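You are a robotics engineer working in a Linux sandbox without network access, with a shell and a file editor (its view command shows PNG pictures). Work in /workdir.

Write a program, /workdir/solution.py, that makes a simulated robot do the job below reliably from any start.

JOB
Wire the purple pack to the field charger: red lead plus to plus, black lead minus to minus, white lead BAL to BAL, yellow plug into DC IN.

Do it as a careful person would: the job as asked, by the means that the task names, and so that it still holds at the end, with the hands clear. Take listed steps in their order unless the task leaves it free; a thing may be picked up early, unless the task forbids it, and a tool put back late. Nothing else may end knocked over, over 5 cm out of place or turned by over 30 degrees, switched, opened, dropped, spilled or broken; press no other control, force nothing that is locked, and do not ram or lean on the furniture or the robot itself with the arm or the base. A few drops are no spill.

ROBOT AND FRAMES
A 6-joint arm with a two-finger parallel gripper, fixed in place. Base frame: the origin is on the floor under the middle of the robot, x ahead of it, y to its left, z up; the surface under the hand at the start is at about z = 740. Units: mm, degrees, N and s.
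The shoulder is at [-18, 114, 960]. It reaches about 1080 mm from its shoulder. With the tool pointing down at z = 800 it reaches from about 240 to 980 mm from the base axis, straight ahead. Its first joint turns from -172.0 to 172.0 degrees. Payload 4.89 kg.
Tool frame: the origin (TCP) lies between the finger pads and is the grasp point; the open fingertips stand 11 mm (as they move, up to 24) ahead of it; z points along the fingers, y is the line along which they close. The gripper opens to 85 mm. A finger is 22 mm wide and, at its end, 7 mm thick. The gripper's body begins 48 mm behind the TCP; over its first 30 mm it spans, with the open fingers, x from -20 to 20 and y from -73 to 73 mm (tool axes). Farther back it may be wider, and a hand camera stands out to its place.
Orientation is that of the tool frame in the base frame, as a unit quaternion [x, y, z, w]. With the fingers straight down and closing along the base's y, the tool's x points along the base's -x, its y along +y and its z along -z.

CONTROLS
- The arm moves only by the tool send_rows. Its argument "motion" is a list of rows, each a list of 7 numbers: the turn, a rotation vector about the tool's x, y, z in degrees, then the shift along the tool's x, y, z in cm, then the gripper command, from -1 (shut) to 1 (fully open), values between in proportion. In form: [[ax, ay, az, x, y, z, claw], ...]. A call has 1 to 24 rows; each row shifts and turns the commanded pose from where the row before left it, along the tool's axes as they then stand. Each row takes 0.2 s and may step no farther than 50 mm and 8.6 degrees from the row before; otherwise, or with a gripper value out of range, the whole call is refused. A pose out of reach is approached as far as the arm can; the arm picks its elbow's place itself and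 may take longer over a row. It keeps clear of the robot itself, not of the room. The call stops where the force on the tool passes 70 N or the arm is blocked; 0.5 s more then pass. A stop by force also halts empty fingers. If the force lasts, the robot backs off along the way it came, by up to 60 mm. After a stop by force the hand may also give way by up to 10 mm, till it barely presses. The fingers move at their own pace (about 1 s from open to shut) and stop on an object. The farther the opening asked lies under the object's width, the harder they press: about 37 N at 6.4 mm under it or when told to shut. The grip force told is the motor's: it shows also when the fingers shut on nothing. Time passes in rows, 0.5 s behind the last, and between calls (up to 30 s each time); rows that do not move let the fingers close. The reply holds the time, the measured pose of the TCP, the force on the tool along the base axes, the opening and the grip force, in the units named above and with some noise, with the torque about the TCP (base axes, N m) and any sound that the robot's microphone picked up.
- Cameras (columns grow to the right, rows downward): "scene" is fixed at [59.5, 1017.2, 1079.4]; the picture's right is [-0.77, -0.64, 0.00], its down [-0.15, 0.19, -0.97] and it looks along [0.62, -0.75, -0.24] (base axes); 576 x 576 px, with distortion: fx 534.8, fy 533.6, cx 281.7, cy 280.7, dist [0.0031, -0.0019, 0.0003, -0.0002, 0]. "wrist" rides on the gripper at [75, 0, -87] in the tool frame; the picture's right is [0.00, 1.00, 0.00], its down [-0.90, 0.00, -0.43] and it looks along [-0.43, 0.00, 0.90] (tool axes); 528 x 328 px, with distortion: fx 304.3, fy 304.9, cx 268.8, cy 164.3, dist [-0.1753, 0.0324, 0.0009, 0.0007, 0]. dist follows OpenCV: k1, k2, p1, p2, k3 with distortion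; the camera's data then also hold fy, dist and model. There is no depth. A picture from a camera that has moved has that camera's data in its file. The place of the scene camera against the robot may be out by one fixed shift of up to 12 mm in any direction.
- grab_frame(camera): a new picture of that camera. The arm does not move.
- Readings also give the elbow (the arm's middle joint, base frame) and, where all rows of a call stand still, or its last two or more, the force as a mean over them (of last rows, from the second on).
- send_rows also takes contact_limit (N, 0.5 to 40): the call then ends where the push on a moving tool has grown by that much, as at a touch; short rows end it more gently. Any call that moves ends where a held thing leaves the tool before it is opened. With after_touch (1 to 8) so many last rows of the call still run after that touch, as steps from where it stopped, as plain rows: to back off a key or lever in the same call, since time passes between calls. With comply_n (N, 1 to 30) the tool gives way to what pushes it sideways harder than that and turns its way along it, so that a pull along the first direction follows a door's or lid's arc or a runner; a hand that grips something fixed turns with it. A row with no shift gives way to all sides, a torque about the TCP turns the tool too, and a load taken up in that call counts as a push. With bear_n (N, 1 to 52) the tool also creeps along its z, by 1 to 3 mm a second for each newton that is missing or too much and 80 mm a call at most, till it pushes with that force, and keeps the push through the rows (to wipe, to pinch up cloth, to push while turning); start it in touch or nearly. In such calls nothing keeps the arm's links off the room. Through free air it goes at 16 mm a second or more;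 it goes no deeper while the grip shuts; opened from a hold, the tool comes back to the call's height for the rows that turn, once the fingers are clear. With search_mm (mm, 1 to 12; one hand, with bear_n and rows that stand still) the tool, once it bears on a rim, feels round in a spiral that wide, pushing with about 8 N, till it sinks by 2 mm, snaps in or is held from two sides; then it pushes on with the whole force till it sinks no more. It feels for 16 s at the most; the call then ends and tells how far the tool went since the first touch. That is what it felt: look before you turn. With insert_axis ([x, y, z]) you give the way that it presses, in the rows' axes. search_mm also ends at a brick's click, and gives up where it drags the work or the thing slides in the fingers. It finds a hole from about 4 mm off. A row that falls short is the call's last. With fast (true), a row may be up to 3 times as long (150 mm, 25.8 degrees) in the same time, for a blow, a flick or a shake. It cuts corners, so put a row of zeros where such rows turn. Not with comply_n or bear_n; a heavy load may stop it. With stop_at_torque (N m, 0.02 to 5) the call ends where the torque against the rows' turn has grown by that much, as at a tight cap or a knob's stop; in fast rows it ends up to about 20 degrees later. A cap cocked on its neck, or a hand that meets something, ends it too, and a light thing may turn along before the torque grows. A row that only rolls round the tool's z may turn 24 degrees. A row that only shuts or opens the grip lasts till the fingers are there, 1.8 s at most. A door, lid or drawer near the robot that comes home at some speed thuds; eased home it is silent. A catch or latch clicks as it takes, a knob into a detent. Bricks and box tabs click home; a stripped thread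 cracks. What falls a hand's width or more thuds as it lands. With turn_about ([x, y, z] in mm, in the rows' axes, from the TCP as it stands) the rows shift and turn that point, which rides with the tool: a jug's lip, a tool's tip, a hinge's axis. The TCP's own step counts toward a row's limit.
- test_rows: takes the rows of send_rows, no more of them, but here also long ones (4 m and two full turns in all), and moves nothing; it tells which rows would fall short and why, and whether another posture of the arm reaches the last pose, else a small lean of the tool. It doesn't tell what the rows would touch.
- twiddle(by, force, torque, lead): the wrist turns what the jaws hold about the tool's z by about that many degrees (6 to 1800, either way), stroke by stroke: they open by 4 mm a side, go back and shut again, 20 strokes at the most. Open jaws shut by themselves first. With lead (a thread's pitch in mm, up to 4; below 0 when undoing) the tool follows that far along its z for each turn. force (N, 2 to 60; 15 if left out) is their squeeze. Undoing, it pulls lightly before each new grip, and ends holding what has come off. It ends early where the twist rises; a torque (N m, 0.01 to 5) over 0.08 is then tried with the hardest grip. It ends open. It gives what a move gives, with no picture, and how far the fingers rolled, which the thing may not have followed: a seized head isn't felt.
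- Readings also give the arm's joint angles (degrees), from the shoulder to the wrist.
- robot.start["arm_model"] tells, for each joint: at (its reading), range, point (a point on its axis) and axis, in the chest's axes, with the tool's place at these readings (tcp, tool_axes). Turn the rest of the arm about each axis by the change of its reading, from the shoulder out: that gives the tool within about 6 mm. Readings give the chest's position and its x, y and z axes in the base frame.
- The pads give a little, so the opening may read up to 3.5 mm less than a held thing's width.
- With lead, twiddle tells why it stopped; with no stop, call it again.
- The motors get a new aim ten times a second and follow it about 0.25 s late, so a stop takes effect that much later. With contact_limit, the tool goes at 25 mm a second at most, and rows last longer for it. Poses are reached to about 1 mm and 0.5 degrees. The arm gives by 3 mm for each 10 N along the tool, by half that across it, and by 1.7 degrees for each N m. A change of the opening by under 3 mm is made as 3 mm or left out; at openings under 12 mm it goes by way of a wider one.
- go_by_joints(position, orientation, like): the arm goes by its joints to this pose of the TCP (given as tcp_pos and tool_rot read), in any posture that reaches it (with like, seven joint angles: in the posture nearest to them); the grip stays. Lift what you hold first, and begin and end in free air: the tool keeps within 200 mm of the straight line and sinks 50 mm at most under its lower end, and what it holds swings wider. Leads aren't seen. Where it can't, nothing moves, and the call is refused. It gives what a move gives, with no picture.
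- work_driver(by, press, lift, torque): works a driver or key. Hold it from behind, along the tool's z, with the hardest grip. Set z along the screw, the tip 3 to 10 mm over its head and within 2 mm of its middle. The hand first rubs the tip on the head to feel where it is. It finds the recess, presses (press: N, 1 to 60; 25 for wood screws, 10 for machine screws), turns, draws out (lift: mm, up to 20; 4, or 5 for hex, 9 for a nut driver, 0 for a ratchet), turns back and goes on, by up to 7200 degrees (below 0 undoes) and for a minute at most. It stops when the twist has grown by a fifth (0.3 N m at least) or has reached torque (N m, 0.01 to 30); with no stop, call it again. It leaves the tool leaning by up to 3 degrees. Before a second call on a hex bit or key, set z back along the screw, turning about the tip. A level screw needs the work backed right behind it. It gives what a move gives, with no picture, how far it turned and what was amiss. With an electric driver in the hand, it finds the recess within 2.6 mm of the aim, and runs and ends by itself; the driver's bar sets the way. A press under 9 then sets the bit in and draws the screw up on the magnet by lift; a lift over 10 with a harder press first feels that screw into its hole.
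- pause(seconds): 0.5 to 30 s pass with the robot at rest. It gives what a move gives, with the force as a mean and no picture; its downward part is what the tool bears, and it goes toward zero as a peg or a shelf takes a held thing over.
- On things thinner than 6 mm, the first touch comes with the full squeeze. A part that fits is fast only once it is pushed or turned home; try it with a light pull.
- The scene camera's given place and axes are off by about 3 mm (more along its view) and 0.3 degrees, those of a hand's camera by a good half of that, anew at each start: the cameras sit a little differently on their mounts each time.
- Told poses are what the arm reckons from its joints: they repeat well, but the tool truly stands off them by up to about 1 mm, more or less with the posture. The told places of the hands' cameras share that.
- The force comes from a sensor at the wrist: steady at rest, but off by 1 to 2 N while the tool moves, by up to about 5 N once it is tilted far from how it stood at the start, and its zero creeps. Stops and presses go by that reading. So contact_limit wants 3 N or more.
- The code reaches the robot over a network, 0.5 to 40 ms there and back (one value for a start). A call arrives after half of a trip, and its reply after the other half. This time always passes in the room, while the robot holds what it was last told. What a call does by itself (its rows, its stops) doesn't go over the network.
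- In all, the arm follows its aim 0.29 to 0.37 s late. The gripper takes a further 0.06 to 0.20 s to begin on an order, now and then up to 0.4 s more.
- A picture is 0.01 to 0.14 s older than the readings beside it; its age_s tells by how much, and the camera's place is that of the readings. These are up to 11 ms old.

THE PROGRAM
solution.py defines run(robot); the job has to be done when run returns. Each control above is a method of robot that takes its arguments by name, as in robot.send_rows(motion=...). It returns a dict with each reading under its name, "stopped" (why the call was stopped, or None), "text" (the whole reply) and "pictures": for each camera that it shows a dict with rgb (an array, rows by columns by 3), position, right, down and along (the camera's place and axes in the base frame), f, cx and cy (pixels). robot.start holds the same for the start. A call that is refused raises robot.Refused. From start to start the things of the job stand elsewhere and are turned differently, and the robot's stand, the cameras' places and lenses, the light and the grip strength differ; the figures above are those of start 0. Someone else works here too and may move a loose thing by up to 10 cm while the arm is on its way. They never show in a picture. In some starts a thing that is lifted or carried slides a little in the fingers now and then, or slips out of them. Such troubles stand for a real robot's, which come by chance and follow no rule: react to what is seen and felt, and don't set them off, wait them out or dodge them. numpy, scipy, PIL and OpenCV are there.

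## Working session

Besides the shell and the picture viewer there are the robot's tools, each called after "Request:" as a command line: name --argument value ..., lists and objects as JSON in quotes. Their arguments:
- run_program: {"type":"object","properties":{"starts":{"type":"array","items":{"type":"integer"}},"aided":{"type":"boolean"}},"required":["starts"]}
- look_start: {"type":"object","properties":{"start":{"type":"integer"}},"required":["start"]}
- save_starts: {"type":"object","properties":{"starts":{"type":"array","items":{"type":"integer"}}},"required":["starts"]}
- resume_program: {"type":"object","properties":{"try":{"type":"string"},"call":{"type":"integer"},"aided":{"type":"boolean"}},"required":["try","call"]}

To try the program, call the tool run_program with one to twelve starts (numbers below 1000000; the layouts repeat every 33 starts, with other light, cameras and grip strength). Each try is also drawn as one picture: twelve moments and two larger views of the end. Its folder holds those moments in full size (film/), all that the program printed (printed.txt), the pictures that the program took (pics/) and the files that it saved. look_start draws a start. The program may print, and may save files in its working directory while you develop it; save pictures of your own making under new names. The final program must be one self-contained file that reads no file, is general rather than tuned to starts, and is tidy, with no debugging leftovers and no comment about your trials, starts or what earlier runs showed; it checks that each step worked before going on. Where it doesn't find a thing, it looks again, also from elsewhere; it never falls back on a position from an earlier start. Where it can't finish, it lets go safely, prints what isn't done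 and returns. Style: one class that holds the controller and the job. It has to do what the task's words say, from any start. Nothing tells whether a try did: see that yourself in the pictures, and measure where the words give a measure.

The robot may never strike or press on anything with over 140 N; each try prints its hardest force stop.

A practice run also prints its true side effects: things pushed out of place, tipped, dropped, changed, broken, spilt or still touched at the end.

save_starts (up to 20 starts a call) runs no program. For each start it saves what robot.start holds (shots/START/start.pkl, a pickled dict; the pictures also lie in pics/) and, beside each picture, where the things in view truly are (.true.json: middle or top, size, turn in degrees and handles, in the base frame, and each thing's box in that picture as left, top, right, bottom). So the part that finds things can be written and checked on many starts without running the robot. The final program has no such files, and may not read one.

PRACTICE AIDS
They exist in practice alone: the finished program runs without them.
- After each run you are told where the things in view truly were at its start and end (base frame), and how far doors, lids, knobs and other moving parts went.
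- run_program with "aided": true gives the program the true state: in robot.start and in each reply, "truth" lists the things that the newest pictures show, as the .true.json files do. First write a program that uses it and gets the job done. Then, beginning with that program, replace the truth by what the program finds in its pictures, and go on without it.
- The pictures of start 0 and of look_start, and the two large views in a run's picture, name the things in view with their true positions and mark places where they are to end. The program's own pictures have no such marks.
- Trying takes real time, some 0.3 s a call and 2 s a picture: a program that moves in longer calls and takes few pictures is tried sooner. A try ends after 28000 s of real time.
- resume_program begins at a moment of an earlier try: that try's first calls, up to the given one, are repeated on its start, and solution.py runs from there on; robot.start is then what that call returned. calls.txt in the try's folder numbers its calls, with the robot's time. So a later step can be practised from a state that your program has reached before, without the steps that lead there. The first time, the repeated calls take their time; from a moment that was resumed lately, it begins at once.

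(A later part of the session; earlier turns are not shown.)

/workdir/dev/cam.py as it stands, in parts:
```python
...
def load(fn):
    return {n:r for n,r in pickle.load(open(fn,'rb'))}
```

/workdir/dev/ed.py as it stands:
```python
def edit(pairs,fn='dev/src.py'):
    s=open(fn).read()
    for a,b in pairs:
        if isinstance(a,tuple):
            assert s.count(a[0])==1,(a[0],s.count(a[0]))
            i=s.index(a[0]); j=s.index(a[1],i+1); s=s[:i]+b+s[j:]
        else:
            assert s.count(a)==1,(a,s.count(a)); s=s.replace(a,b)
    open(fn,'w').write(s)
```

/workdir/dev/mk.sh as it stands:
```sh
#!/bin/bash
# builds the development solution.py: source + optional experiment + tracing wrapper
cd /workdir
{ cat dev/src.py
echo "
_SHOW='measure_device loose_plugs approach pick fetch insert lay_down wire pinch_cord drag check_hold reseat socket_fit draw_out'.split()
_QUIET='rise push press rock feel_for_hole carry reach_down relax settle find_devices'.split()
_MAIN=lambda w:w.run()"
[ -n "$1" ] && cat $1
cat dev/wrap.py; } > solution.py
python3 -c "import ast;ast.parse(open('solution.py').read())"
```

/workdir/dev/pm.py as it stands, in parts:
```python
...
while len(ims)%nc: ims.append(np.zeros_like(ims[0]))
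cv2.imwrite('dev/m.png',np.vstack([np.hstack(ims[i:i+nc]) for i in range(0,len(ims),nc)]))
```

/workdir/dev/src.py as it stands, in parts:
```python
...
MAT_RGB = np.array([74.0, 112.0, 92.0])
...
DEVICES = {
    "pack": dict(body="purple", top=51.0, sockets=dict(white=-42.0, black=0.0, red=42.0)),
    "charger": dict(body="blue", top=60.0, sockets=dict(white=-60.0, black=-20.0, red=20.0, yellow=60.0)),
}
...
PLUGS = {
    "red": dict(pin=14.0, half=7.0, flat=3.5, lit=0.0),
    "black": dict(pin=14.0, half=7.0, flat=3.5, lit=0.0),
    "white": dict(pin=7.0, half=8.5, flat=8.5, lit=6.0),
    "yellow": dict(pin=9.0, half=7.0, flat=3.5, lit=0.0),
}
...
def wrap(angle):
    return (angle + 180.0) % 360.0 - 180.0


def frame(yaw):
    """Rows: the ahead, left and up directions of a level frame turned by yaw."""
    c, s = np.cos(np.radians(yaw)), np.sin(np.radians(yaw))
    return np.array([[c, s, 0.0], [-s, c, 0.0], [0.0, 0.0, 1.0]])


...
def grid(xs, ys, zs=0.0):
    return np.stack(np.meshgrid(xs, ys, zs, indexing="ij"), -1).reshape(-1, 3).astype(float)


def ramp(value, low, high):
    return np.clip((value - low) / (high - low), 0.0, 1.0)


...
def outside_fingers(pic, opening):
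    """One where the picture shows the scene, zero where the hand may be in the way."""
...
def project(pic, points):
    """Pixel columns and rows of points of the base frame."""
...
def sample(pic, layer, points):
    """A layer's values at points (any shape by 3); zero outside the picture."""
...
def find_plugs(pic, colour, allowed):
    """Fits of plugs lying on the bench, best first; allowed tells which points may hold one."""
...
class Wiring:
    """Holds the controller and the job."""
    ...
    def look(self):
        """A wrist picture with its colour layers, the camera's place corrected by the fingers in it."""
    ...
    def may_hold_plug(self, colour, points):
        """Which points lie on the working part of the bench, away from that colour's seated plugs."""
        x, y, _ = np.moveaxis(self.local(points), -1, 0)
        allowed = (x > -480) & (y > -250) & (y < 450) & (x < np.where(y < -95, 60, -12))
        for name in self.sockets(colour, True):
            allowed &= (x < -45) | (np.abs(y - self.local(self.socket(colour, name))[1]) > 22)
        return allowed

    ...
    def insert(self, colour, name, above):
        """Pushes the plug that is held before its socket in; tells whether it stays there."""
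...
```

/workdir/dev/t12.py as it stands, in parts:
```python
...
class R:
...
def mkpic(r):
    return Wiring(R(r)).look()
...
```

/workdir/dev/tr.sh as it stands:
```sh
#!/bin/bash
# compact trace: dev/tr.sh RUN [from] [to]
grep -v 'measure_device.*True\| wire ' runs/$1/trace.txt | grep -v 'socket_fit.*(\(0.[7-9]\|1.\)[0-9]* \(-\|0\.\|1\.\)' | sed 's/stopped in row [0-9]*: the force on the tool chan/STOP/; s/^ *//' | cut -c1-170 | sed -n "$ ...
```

View /workdir/runs/021_start6153/film.png

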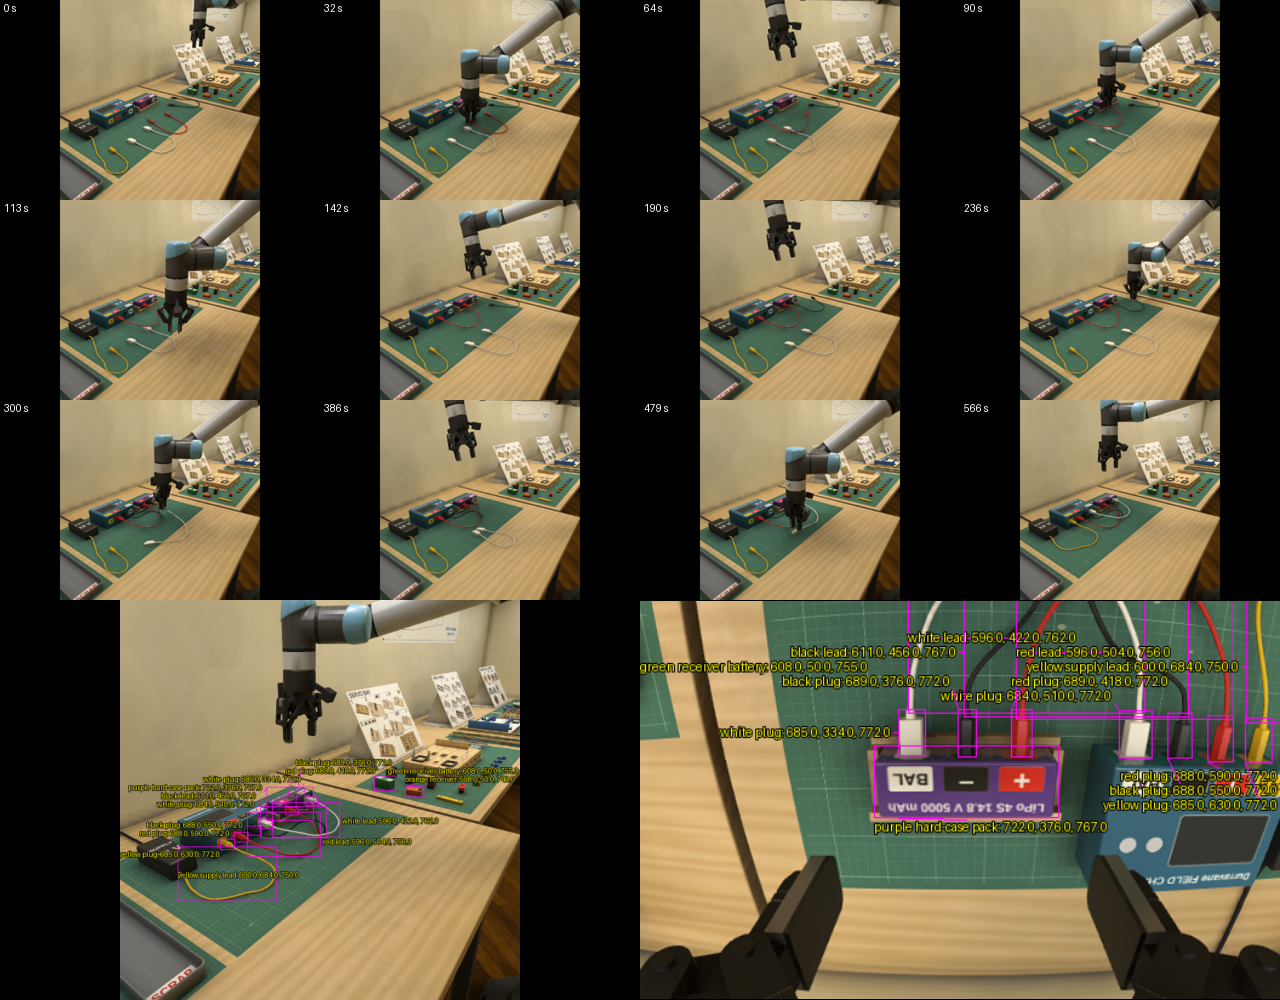

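```bash
cd /workdir && ls runs/021_start6153/pics | wc -l; ls runs/021_start6153/pics | head -8; python3 - <<'E'
import glob,cv2,numpy as np
fs=sorted(glob.glob('runs/021_start6153/pics/*wrist.png')); print(len(fs))
fs=fs[3:39]
ims=[]
for f in fs:
    im=cv2.resize(cv2.imread(f),None,fx=.45,fy=.45,interpolation=cv2.INTER_AREA); cv2.putText(im,f.split('/')[-1][:3],(3,im.shape[0]-5),0,.45,(0,255,255),1); ims.append(im)
while len(ims)%6: ims.append(np.zeros_like(ims[0]))
cv2.imwrite('dev/m.png',np.vstack([np.hstack(ims[i:i+6]) for i in range(0,len(ims),6)]))
E
```

```text
98
000_scene.json
000_scene.png
000_wrist.json
000_wrist.png
004_wrist.json
004_wrist.png
008_wrist.json
008_wrist.png
48
```

View /workdir/dev/m.png

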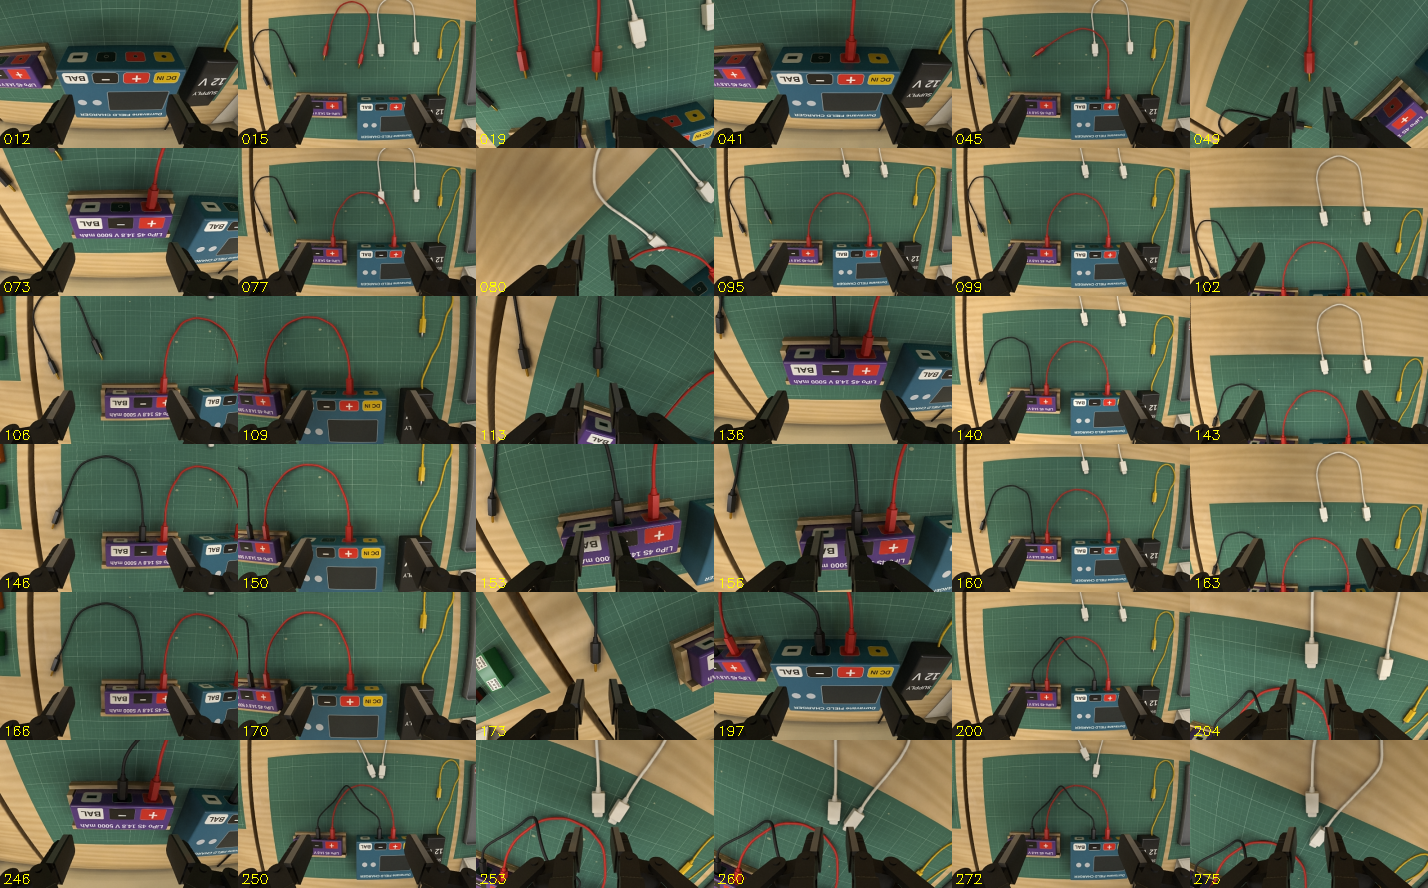

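```bash
cd /workdir && cp solution.py dev/final_v1.py && dev/mk.sh
```

```text
(no output)
```

Request:
run_program --starts '[6153]' --aided true

```text
start 6153: the program ran to its end; ended at 445 s after 272 calls; force stops 0; side effects: none; picture: runs/022_start6153/film.png
truly, at the start (base frame, mm): white lead middle [461.0, 598.0, 742.0]; white plug middle [552.0, 657.0, 746.0], turned -86.0 degrees; white plug middle [560.0, 553.0, 746.0], turned -86.0 degrees; red lead middle [483.0, 467.0, 742.0]; red plug middle [592.0, 495.0, 746.0], turned -103.0 degrees; red plug middle [567.0, 394.0, 746.0], turned -103.0 degrees; black lead middle [547.0, 202.0, 742.0]; black plug middle [617.0, 289.0, 746.0], turned -67.0 degrees; black plug middle [659.0, 194.0, 746.0], turned -67.0 degrees; yellow supply lead middle [556.0, 770.0, 743.0]; yellow plug middle [570.0, 736.0, 746.0], turned -93.0 degrees; black servo middle [628.0, -40.0, 762.0], turned -95.0 degrees; black servo middle [558.0, -40.0, 762.0], turned 84.0 degrees; green receiver battery middle [608.0, 50.0, 755.0], turned -6.0 degrees; black servo middle [488.0, -40.0, 762.0], turned -82.0 degrees; orange receiver middle [508.0, 50.0, 748.0], turned -170.0 degrees
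truly, at the end (base frame, mm): white lead middle [596.0, 421.0, 761.0]; white plug middle [684.0, 510.0, 771.0], turned -90.0 degrees; white plug middle [685.0, 333.0, 772.0], turned -90.0 degrees; red lead middle [596.0, 503.0, 756.0]; red plug middle [688.0, 590.0, 772.0], turned -90.0 degrees; red plug middle [689.0, 417.0, 772.0], turned -90.0 degrees; black lead middle [611.0, 454.0, 767.0]; black plug middle [689.0, 375.0, 772.0], turned -90.0 degrees; black plug middle [688.0, 550.0, 772.0], turned -90.0 degrees; yellow supply lead middle [600.0, 683.0, 750.0]; yellow plug middle [685.0, 630.0, 772.0], turned -90.0 degrees; purple hard-case pack middle [722.0, 375.0, 767.0], turned -90.0 degrees; green receiver battery middle [608.0, 50.0, 755.0], turned -6.0 degrees; orange receiver middle [508.0, 50.0, 748.0], turned -170.0 degrees
seated 7/7 pics 53 fetch [a-z]=2 INHAND=2 approach .* None=2 fetch .* False=1
```

```bash
cd /workdir && cp dev/final_v1.py solution.py; dev/tr.sh 022_start6153 12 70 | grep -v "socket_fit" | cut -c1-140; cat dev/t12.py | head -30
```

```text
#54 push [-17.4, 42.2, 51.2] F [-20, -2, 3] w 13.7 
#49-57 p9 t96 insert red pack -> True 
#62-65 p11 t105 loose_plugs white -> ((1.07 <-147,280,6> 2.50) (0.94 <-139,177,6> 4.8)) 
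#65-72 p12 t117 pinch_cord white -> True 
#65-76 p12 t126 fetch white -> True w 21.4
#76-80 p13 t131 loose_plugs white -> ((1.12 <-213,146,6> 10.0) (1.08 <-219,258,6> 16.8)) 
#80-92 p17 t144 loose_plugs black -> ((1.22 <-86,-88,6> 24.1)) 
#92-95 p18 t148 approach black -> (1.12 <-87,-87,6> 23.0) err 1.3 -0.4 0 z746 tilt90 clutter 0.00
#95-99 p18 t155 pick black -> 18.6 w 13.7 back 3.5
#106 push [-18.3, 0.2, 50.4] F [-19, -2, 4] w 13.7  heard: snap
#107 push [-18.2, 0.2, 50.4] F [-23, -1, 5] w 13.7 
#103-110 p19 t177 insert black pack -> True 
#115-127 p24 t199 loose_plugs black -> ((0.55 <-15,-27,6> -8.9)) 
#127-130 p25 t202 approach black -> None 
#130-133 p26 t206 pinch_cord black -> False 
#130-133 p26 t206 fetch black -> False w 21.4
#133-145 p30 t221 loose_plugs black -> ((0.51 <-91,-154,6> -26.2)) 
#145-148 p31 t225 approach black -> None 
#148-160 p35 t243 loose_plugs black -> ((0.52 <-40,-178,6> -25.9)) 
#160-163 p36 t248 approach black -> (0.72 <-42,-180,6> -27.4) err 1.4 -0.9 -1 z746 tilt90 clutter 0.00
#163-167 p36 t255 pick black -> 18.8 w 13.7 back 3.5
#177 push [-18.0, 175.4, 50.7] F [-20, -1, 2] w 13.7  heard: snap
#173-180 p37 t288 insert black charger -> True 
#185-188 p39 t298 loose_plugs white -> ((1.10 <-213,145,6> 8.1) (1.08 <-219,257,6> 13.0)) 
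#188-191 p40 t302 approach white -> (1.08 <-214,146,6> 10.0) err 1.2 -0.6 0 z746 tilt90 clutter 0.00
#191-195 p40 t310 pick white -> 19.0 w 17.2 back 3.5
#205 push [-17.9, -41.9, 51.1] F [-20, -1, 3] w 16.8  heard: snap
#201-208 p41 t338 insert white pack -> True 
#213-216 p43 t347 loose_plugs white -> ((1.11 <-184,178,6> 88.1)) 
#216-219 p44 t353 approach white -> (1.11 <-186,181,6> 88.1) err -0.6 -1.2 0 z746 tilt90 clutter 0.00
#219-223 p44 t361 pick white -> 19.4 w 16.8 back 3.5
INHAND True white [-0.2 -0.5 -0.6] 94 w 17.2
#232 push [-19.9, 135.7, 51.3] F [-22, -2, 0] w 16.8  heard: snap
#228-235 p45 t385 insert white charger -> True 
#240-243 p47 t395 loose_plugs yellow -> ((0.94 <-131,361,6> -1.50)) 
#243-246 p48 t400 approach yellow -> (0.98 <-129,362,6> -3.0) err 1.2 -0.2 0 z746 tilt90 clutter 0.00
#246-250 p48 t407 pick yellow -> 19.4 w 13.7 back 3.5
#257 push [-17.9, 255.5, 50.5] F [-17, -4, 1] w 13.3  heard: snap
#255-260 p49 t429 insert yellow charger -> True 
All seven plugs are home.
import sys; sys.path.insert(0,'dev')
from src import *
import pickle,time
class R:
    def __init__(s,r): s.start=r
    def grab_frame(s,camera): return s.start
def mkpic(r):
    return Wiring(R(r)).look()
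if __name__=='__main__':
    log=pickle.load(open('runs/006_start0/log.pkl','rb'))
    for i in (0,1,2):
        pic=mkpic(log[i][1]); print([(round(s,2),None if c is None else np.round(c[:2],1).tolist(),y and round(y,2)) for s,c,y in (find_device(pic,d) for d in DEVICES)])
    for n,r in log:
        if n.split()[0] not in ('over','near'): continue
        col=n.split()[1]; pic=mkpic(r); t0=time.time(); o=[]
        for s,c,y in find_plugs(pic,col,lambda p:(p[...,0]<686)&(p[...,1]>75)&(p[...,1]<775))[:3]:
            txt=f'X({s:.2f})'
            for t in r['truth']:
                if t['name']!=col+' plug': continue
                yy=t['yaw']+90; b=np.array(t['centre'])+frame(yy)[0]*(22-(36+PLUGS[col]['pin'])/2); e=frame(yy)@(c-b)
                if np.hypot(*e[:2])<15: txt=f'[{s:.2f} {e[0]:.1f} {e[1]:.1f} {wrap(y-yy):.0f} cl {clutter(pic,c,y,10,20):.2f} tr {len(trace_cord(pic,col,c-22*frame(y)[0],y+180))*5}]'
            o.append(txt)
        print(n,*o,round(time.time()-t0,1))
```

```bash
cd /workdir && cat > dev/t25.py <<'E'
import sys; sys.path.insert(0,'dev')
from t12 import *
def show(items,col='black',sc=4,half=(36,36)):
    ims=[]
    for run,i,j in items:
        r=pickle.load(open(f'runs/{run}/log.pkl','rb'))[i][1]; pic=mkpic(r)
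        T=sorted([t for t in r['truth'] if t['name']==col+' plug'],key=lambda t:t['centre'][1])
        u,v=project(pic,np.array(T[j]['centre'],float)); u,v=int(u),int(v)
        c=lambda a:cv2.resize(cv2.getRectSubPix(a,(2*half[0],2*half[1]),(u,v)),None,fx=sc*.75,fy=sc*.75,interpolation=cv2.INTER_CUBIC)
        a=c(np.ascontiguousarray(pic['rgb'][...,::-1])); b=c((pic['layers'][col]*255).astype(np.uint8))
        ims.append(np.vstack([a,np.dstack([b]*3)])); print(run,i,pic['rgb'][v-1:v+2,u-1:u+2].reshape(-1,3).mean(0).round(),end='; ')
    cv2.imwrite('dev/m.png',np.hstack(ims))
if __name__=='__main__': show([('022_start6153',i,0) for i in (14,16,21,23,36)])
E
python3 dev/t25.py
```

```text
022_start6153 14 [30. 25. 17.]; 022_start6153 16 [21. 20. 15.]; 022_start6153 21 [82. 80. 76.]; 022_start6153 23 [98. 96. 94.]; 022_start6153 36 [57. 54. 53.]; 
```

View /workdir/dev/m.png

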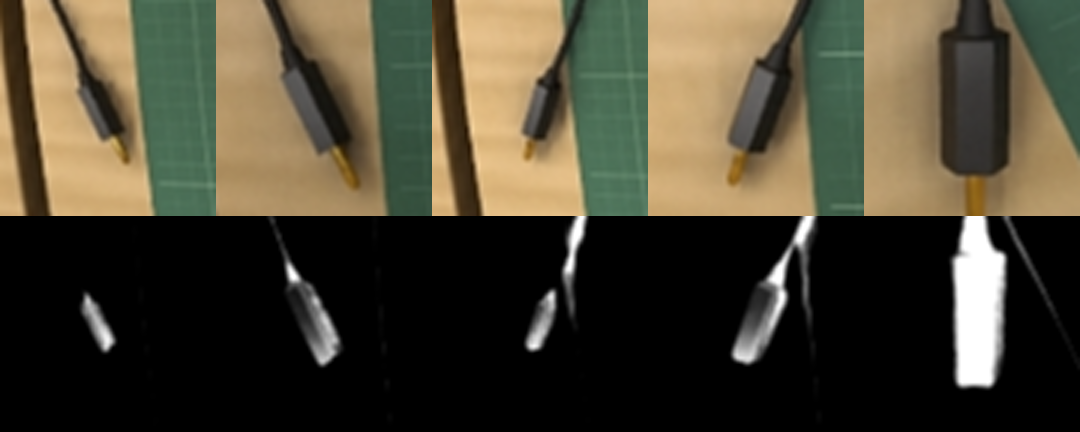

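```bash
cd /workdir && nproc && cat > dev/t26.py <<'E'
import os; os.environ['OMP_NUM_THREADS']=os.environ['OPENBLAS_NUM_THREADS']='1'
import sys,glob,re; sys.path.insert(0,'dev')
from t12 import *
from multiprocessing import Pool
cv2.setNumThreads(1)
col=sys.argv[1]
def job(d):
    L=pickle.load(open(d+'log.pkl','rb')); tr=open(d+'trace.txt').read(); out=[]
    w=Wiring(R(L[0][1]))
    for n in DEVICES:
        m=re.search(r'measure_device '+n+r' -> True \[([-\d.]+), ([-\d.]+)\] ([-\d.]+)',tr); w.devices[n]=(np.array([float(m[1]),float(m[2]),740]),float(m[3]))
    prev=0
    for l in tr.split('\n'):
        m=re.search(r' p(\d+) t\d+ (\w+) (\w*) ?(\w*)',l)
        if not m: continue
        i=int(m[1])
        if m[2]=='insert' and 'True' in l: w.seated.add((m[3],m[4]))
        if m[2] in('loose_plugs','approach') and m[3]==col:
            for k in range(prev+1,i+1):
                r=L[k][1]; w.robot=R(r); w.state=r; pic=w.look()
                fits=find_plugs(pic,col,lambda p:w.may_hold_plug(col,p)); used=set()
                for t in r.get('truth') or []:
                    if t['name']!=col+' plug' or t['centre'][2]>750: continue
                    c=np.array(t['centre'],float); yy=t['yaw']+90
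                    u,v=project(pic,c+grid([-35,25],[-10,10])@frame(yy))
                    vis=u.min()>0 and u.max()<527 and v.min()>0 and v.max()<327 and outside_fingers(pic,r['gripper_width'])[v.astype(int),u.astype(int)].min()>0
                    near=[j for j,f in enumerate(fits) if np.linalg.norm(f[1]-c)<22]; used|=set(near)
                    if not vis: continue
                    wood=float(sample(pic,'gold',c+grid([-10,0,10],[-16,16])@frame(yy)).mean())
                    if not near: out.append((d,k,m[2],wood,0,0,0,0)); continue
                    f=fits[near[0]]; e=frame(yy)@(f[1]-c)-[22-(36+PLUGS[col]['pin'])/2,0,0]
                    out.append((d,k,m[2],wood,f[0],e[0],e[1],abs(wrap(2*(f[2]-yy)))/2 if t['tilt']>90 else abs(wrap(f[2]-yy))))
                out.append((d,k,'false',0,max([f[0] for j,f in enumerate(fits) if j not in used]+[0]),0,0,0))
        if m[2] not in('wire','fetch','reseat'): prev=i
    return out
if __name__=='__main__':
    ds=sorted(glob.glob('runs/01[5679]*/')+glob.glob('runs/02[02-9]*/')); ds=[d for d in ds if os.path.exists(d+'log.pkl')]
    O=sum(Pool().map(job,ds),[])
    for kind in('loose_plugs','approach'):
        for name,f in(('mat',lambda o:o[3]<0.3),('wood',lambda o:o[3]>=0.3)):
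            A=np.array([o[4:] for o in O if o[2]==kind and f(o)])
            if len(A): print(kind,name,len(A),'score',np.percentile(A[:,0],[0,5,25,50]).round(2),'ex',A[:,1].mean().round(1),A[:,1].std().round(1),'ey',A[:,2].mean().round(1),A[:,2].std().round(1),'yaw>15:',int((A[:,3]>15).sum()))
    F=sorted([o for o in O if o[2]=='false'],key=lambda o:-o[4]); print('false',len(F),[(o[0][5:-1],o[1],round(o[4],2)) for o in F[:6]],np.percentile([o[4] for o in F],[50,90]).round(2))
    print('worst',[(o[0][5:-1],o[1],round(o[3],1),round(o[4],2)) for o in sorted([o for o in O if o[2]!='false'],key=lambda o:o[4])[:8]])
E
time python3 dev/t26.py black
```

```text
2
loose_plugs mat 232 score [0.   0.51 0.86 1.02] ex -1.2 1.9 ey -0.0 1.6 yaw>15: 2
loose_plugs wood 3 score [0.42 0.43 0.43 0.44] ex -2.6 2.3 ey -4.6 2.7 yaw>15: 0
approach mat 140 score [0.72 0.9  1.   1.07] ex -0.5 1.6 ey -0.2 0.8 yaw>15: 0
approach wood 6 score [0.56 0.57 0.61 0.69] ex 0.8 2.0 ey -0.3 0.9 yaw>15: 0
false 283 [('019_start71', 35, 1.0), ('020_start77', 18, 0.91), ('019_start71', 34, 0.81), ('016_start49', 23, 0.57), ('022_start6153', 35, 0.56), ('022_start6153', 30, 0.55)] [0.42 0.49]
worst [('017_start60', 14, 0.0, 0), ('019_start65', 13, 0.0, 0), ('020_start65', 13, 0.0, 0), ('020_start65', 14, 0.0, 0.41), ('016_start42', 14, 0.3, 0.42), ('022_start6153', 16, 0.3, 0.43), ('016_start42', 21, 0.3, 0.44), ('022_start6153', 14, 0.3, 0.44)]
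real	1m53.008s
user	3m30.655s
sys	0m2.174s
```

```bash
cd /workdir && python3 - <<'E'
import sys; sys.path.insert(0,'dev')
from t12 import *
# colour ratios of wood, seam, shadows in balanced pictures
for run,i in (('022_start6153',16),('016_start42',14),('020_start65',14),('017_start64',16),('020_start79',3),('019_start75',3)):
    r=pickle.load(open(f'runs/{run}/log.pkl','rb'))[i][1]; img=cv2.GaussianBlur(r['pictures']['wrist']['rgb'].astype(np.float32),(0,0),.7)
    R_,g,b=cv2.split(img); mat=(g>1.2*R_)&(g>1.03*b)&(g>40); gain=MAT_RGB/np.percentile(img[mat],60,axis=0); img*=gain.astype(np.float32)
    R_,g,b=cv2.split(img); w=(R_-b)/(R_+1); warm=(R_>g)&(g>b)&(g>.55*R_)&(w>.25)
    print(run,gain.round(2),[(lo,int(m.sum()),np.percentile(w[m],[10,50,90]).round(2).tolist()) for lo,hi in((30,80),(80,130),(130,300)) for m in [warm&(R_>lo)&(R_<hi)] if m.sum()>20])
E
```

```text
022_start6153 [1.29 1.29 1.32] [(30, 16421, [0.27, 0.33, 0.62]), (80, 3801, [0.27, 0.42, 0.6]), (130, 27476, [0.37, 0.41, 0.44])]
016_start42 [1.21 1.25 1.3 ] [(30, 10033, [0.27, 0.34, 0.59]), (80, 3213, [0.3, 0.46, 0.58]), (130, 43087, [0.36, 0.4, 0.43])]
020_start65 [0.99 1.01 1.04] [(30, 11212, [0.26, 0.31, 0.55]), (80, 3471, [0.3, 0.44, 0.52]), (130, 28816, [0.37, 0.4, 0.43])]
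017_start64 [0.94 0.95 0.98] [(30, 8210, [0.26, 0.31, 0.55]), (80, 2762, [0.31, 0.43, 0.53]), (130, 42607, [0.35, 0.38, 0.41])]
020_start79 [1.   1.01 1.01] [(30, 8726, [0.26, 0.3, 0.55]), (80, 3138, [0.32, 0.46, 0.55]), (130, 42989, [0.36, 0.4, 0.43])]
019_start75 [1.15 1.11 1.13] [(30, 5448, [0.26, 0.33, 0.59]), (80, 2691, [0.32, 0.44, 0.55]), (130, 41863, [0.37, 0.4, 0.43])]
```

```bash
cd /workdir && python3 - <<'E'
import sys; sys.path.insert(0,'dev')
from ed import edit
edit([
(('    grey = ramp((top - low)','    layers["cords"]'),'''    bright = np.max([layers["red"], layers["white"], layers["yellow"]], axis=0)
    layers["black"] = blackness(img) * (1 - cv2.dilate(bright, np.ones((5, 5), np.uint8)))
'''),
('''def colour_layers(rgb):
''','''def blackness(img):
    """Marks what is dark and grey, a thin dark line, or much darker than the bare wood beside it."""
    r, g, b = cv2.split(img)
    top, low = img.max(2), img.min(2)
    grey = ramp((top - low) / (top + 25), 0.22, 0.10) * ramp(top, 125, 90)
    surround = cv2.morphologyEx(top, cv2.MORPH_CLOSE, np.ones((11, 11), np.uint8))
    dark_line = ramp(1 - top / (surround + 1), 0.25, 0.45) * ramp((r - b) / (top + 25), 0.22, 0.10)
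    warmth = np.abs(r - b) / (top + 10)
    wood = (r > g) & (g > b) & (r > 130) & (warmth > 0.28) & (warmth < 0.48)
    wood_shade = cv2.blur(cv2.dilate(r * wood, np.ones((25, 25), np.uint8)), (5, 5))
    on_wood = (ramp(top / (wood_shade + 1) + 0.5 * warmth, 0.80, 0.65) * ramp(warmth, 0.48, 0.38)
               * ramp(np.maximum(g, b) / (r + 1), 1.05, 0.98))
    return np.max([grey, dark_line, on_wood], axis=0)


def colour_layers(rgb):
'''),
])
E
python3 dev/t26.py black; python3 - <<'E'
import sys; sys.path.insert(0,'/workdir/dev')
import os; os.chdir('/workdir')
from t25 import *
show([('022_start6153',i,0) for i in (14,16,21,23,36)])
a=cv2.imread('dev/m.png')[216:]
r=pickle.load(open('runs/022_start6153/log.pkl','rb'))
b=np.hstack([(mkpic(r[i][1])['layers']['black']*255).astype(np.uint8) for i in (14,23)])
cv2.imwrite('dev/m.png',np.vstack([a[:,:1056],np.dstack([b]*3)]))
E
```

```text
loose_plugs mat 232 score [0.   0.68 0.89 1.04] ex -1.2 1.9 ey -0.1 1.6 yaw>15: 2
loose_plugs wood 3 score [0.89 0.89 0.89 0.89] ex -3.2 2.1 ey -1.0 0.8 yaw>15: 0
approach mat 140 score [0.8  0.92 1.   1.08] ex -0.5 1.6 ey -0.2 0.8 yaw>15: 0
approach wood 6 score [0.84 0.85 0.88 0.91] ex 0.7 1.6 ey -0.9 0.9 yaw>15: 0
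false 283 [('019_start71', 35, 0.94), ('020_start77', 18, 0.9), ('019_start71', 34, 0.77), ('022_start6153', 35, 0.67), ('019_start75', 22, 0.65), ('015_start15', 15, 0.65)] [0.43 0.51]
worst [('017_start60', 14, 0.0, 0), ('019_start65', 13, 0.0, 0), ('020_start65', 13, 0.0, 0), ('020_start65', 14, 0.0, 0.41), ('019_start65', 14, 0.0, 0.45), ('020_start65', 12, 0.0, 0.46), ('019_start65', 12, 0.0, 0.51), ('017_start59', 16, 0.0, 0.62)]
022_start6153 14 [30. 25. 17.]; 022_start6153 16 [21. 20. 15.]; 022_start6153 21 [82. 80. 76.]; 022_start6153 23 [98. 96. 94.]; 022_start6153 36 [57. 54. 53.]; 
```

View /workdir/dev/m.png

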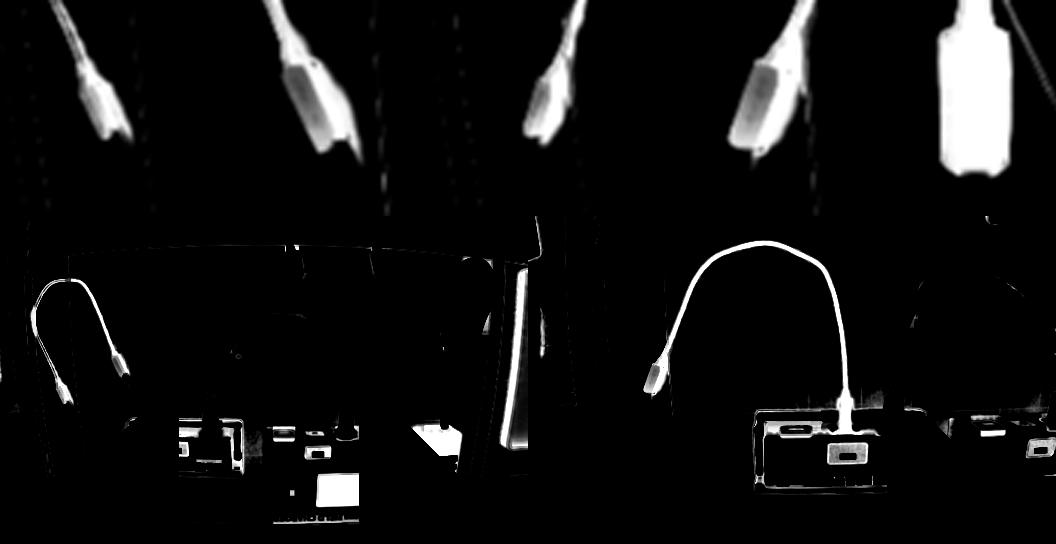

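```bash
cd /workdir && for c in white red yellow; do echo == $c; python3 dev/t26.py $c; done; python3 - <<'E'
import sys; sys.path.insert(0,'/workdir/dev')
from t25 import *
show([('017_start60',14,0),('017_start60',14,1),('020_start65',12,1),('020_start65',14,1),('017_start59',16,0)])
E
```

```text
== white
loose_plugs mat 344 score [0.86 0.97 1.05 1.07] ex -0.7 1.7 ey -0.1 1.4 yaw>15: 0
loose_plugs wood 2 score [1.08 1.08 1.09 1.09] ex -0.7 0.1 ey -0.3 0.3 yaw>15: 0
approach mat 157 score [0.94 1.01 1.04 1.06] ex -0.4 1.6 ey -0.1 0.8 yaw>15: 0
approach wood 7 score [1.01 1.02 1.04 1.05] ex -0.2 1.7 ey -0.1 0.5 yaw>15: 0
false 345 [('020_start78', 40, 1.03), ('020_start76', 29, 1.02), ('020_start77', 34, 1.02), ('020_start79', 34, 0.91), ('020_start77', 32, 0.89), ('019_start75', 40, 0.85)] [0.47 0.53]
worst [('016_start50', 11, 0.0, 0.86), ('017_start59', 13, 0.0, 0.86), ('015_start15', 11, 0.0, 0.87), ('020_start66', 26, 0.0, 0.88), ('020_start66', 11, 0.0, 0.89), ('017_start59', 13, 0.0, 0.89), ('019_start67', 15, 0.0, 0.9), ('019_start71', 23, 0.0, 0.91)]
== red
loose_plugs mat 174 score [0.95 1.13 1.19 1.21] ex -1.0 1.7 ey -0.8 1.2 yaw>15: 0
approach mat 149 score [1.03 1.07 1.17 1.22] ex -0.2 1.5 ey -0.1 0.8 yaw>15: 0
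false 246 [('019_start71', 11, 1.09), ('019_start71', 12, 0.87), ('017_start59', 3, 0.58), ('015_start10', 3, 0.57), ('020_start76', 3, 0.54), ('016_start38', 3, 0.54)] [0.43 0.5 ]
worst [('020_start76', 3, 0.2, 0.95), ('015_start10', 3, 0.2, 0.97), ('020_start79', 7, 0.0, 1.02), ('020_start79', 11, 0.0, 1.03), ('017_start54', 4, 0.0, 1.03), ('020_start74', 4, 0.0, 1.04), ('015_start2', 4, 0.0, 1.04), ('017_start60', 4, 0.0, 1.05)]
== yellow
loose_plugs mat 57 score [0.75 0.85 0.89 0.9 ] ex -1.8 1.7 ey -0.6 1.7 yaw>15: 0
approach mat 53 score [0.87 0.9  0.93 0.96] ex 0.0 1.4 ey -0.1 0.5 yaw>15: 0
false 114 [('016_start38', 33, 0.62), ('019_start75', 49, 0.61), ('015_start25', 38, 0.61), ('020_start72', 46, 0.6), ('016_start49', 40, 0.59), ('020_start74', 38, 0.58)] [0.49 0.57]
worst [('020_start79', 44, 0.3, 0.75), ('016_start38', 30, 0.2, 0.83), ('020_start77', 44, 0.0, 0.85), ('015_start25', 38, 0.0, 0.85), ('019_start71', 61, 0.3, 0.86), ('016_start49', 40, 0.0, 0.86), ('020_start65', 47, 0.0, 0.86), ('020_start74', 42, 0.0, 0.87)]
017_start60 14 [87. 83. 79.]; 017_start60 14 [144.  53.  48.]; 020_start65 12 [73. 54. 52.]; 020_start65 14 [147.  68.  63.]; 017_start59 16 [46. 47. 43.]; 
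```

View /workdir/dev/m.png

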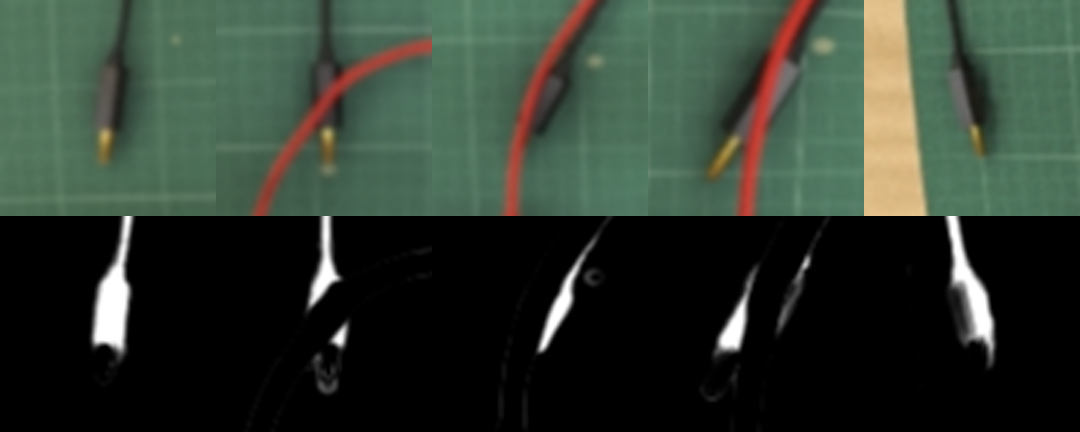

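```bash
cd /workdir && cp dev/src.py solution.py && cp dev/src.py dev/final_v2.py && awk 'length>120' solution.py | wc -l && python3 -c "print([33*(400+37*i)+l for i,l in enumerate([15,9,2,4,5,7,8,10,11,13,14,16])])"
```

```text
0
[13215, 14430, 15644, 16867, 18089, 19312, 20534, 21757, 22979, 24202, 25424, 26647]
```

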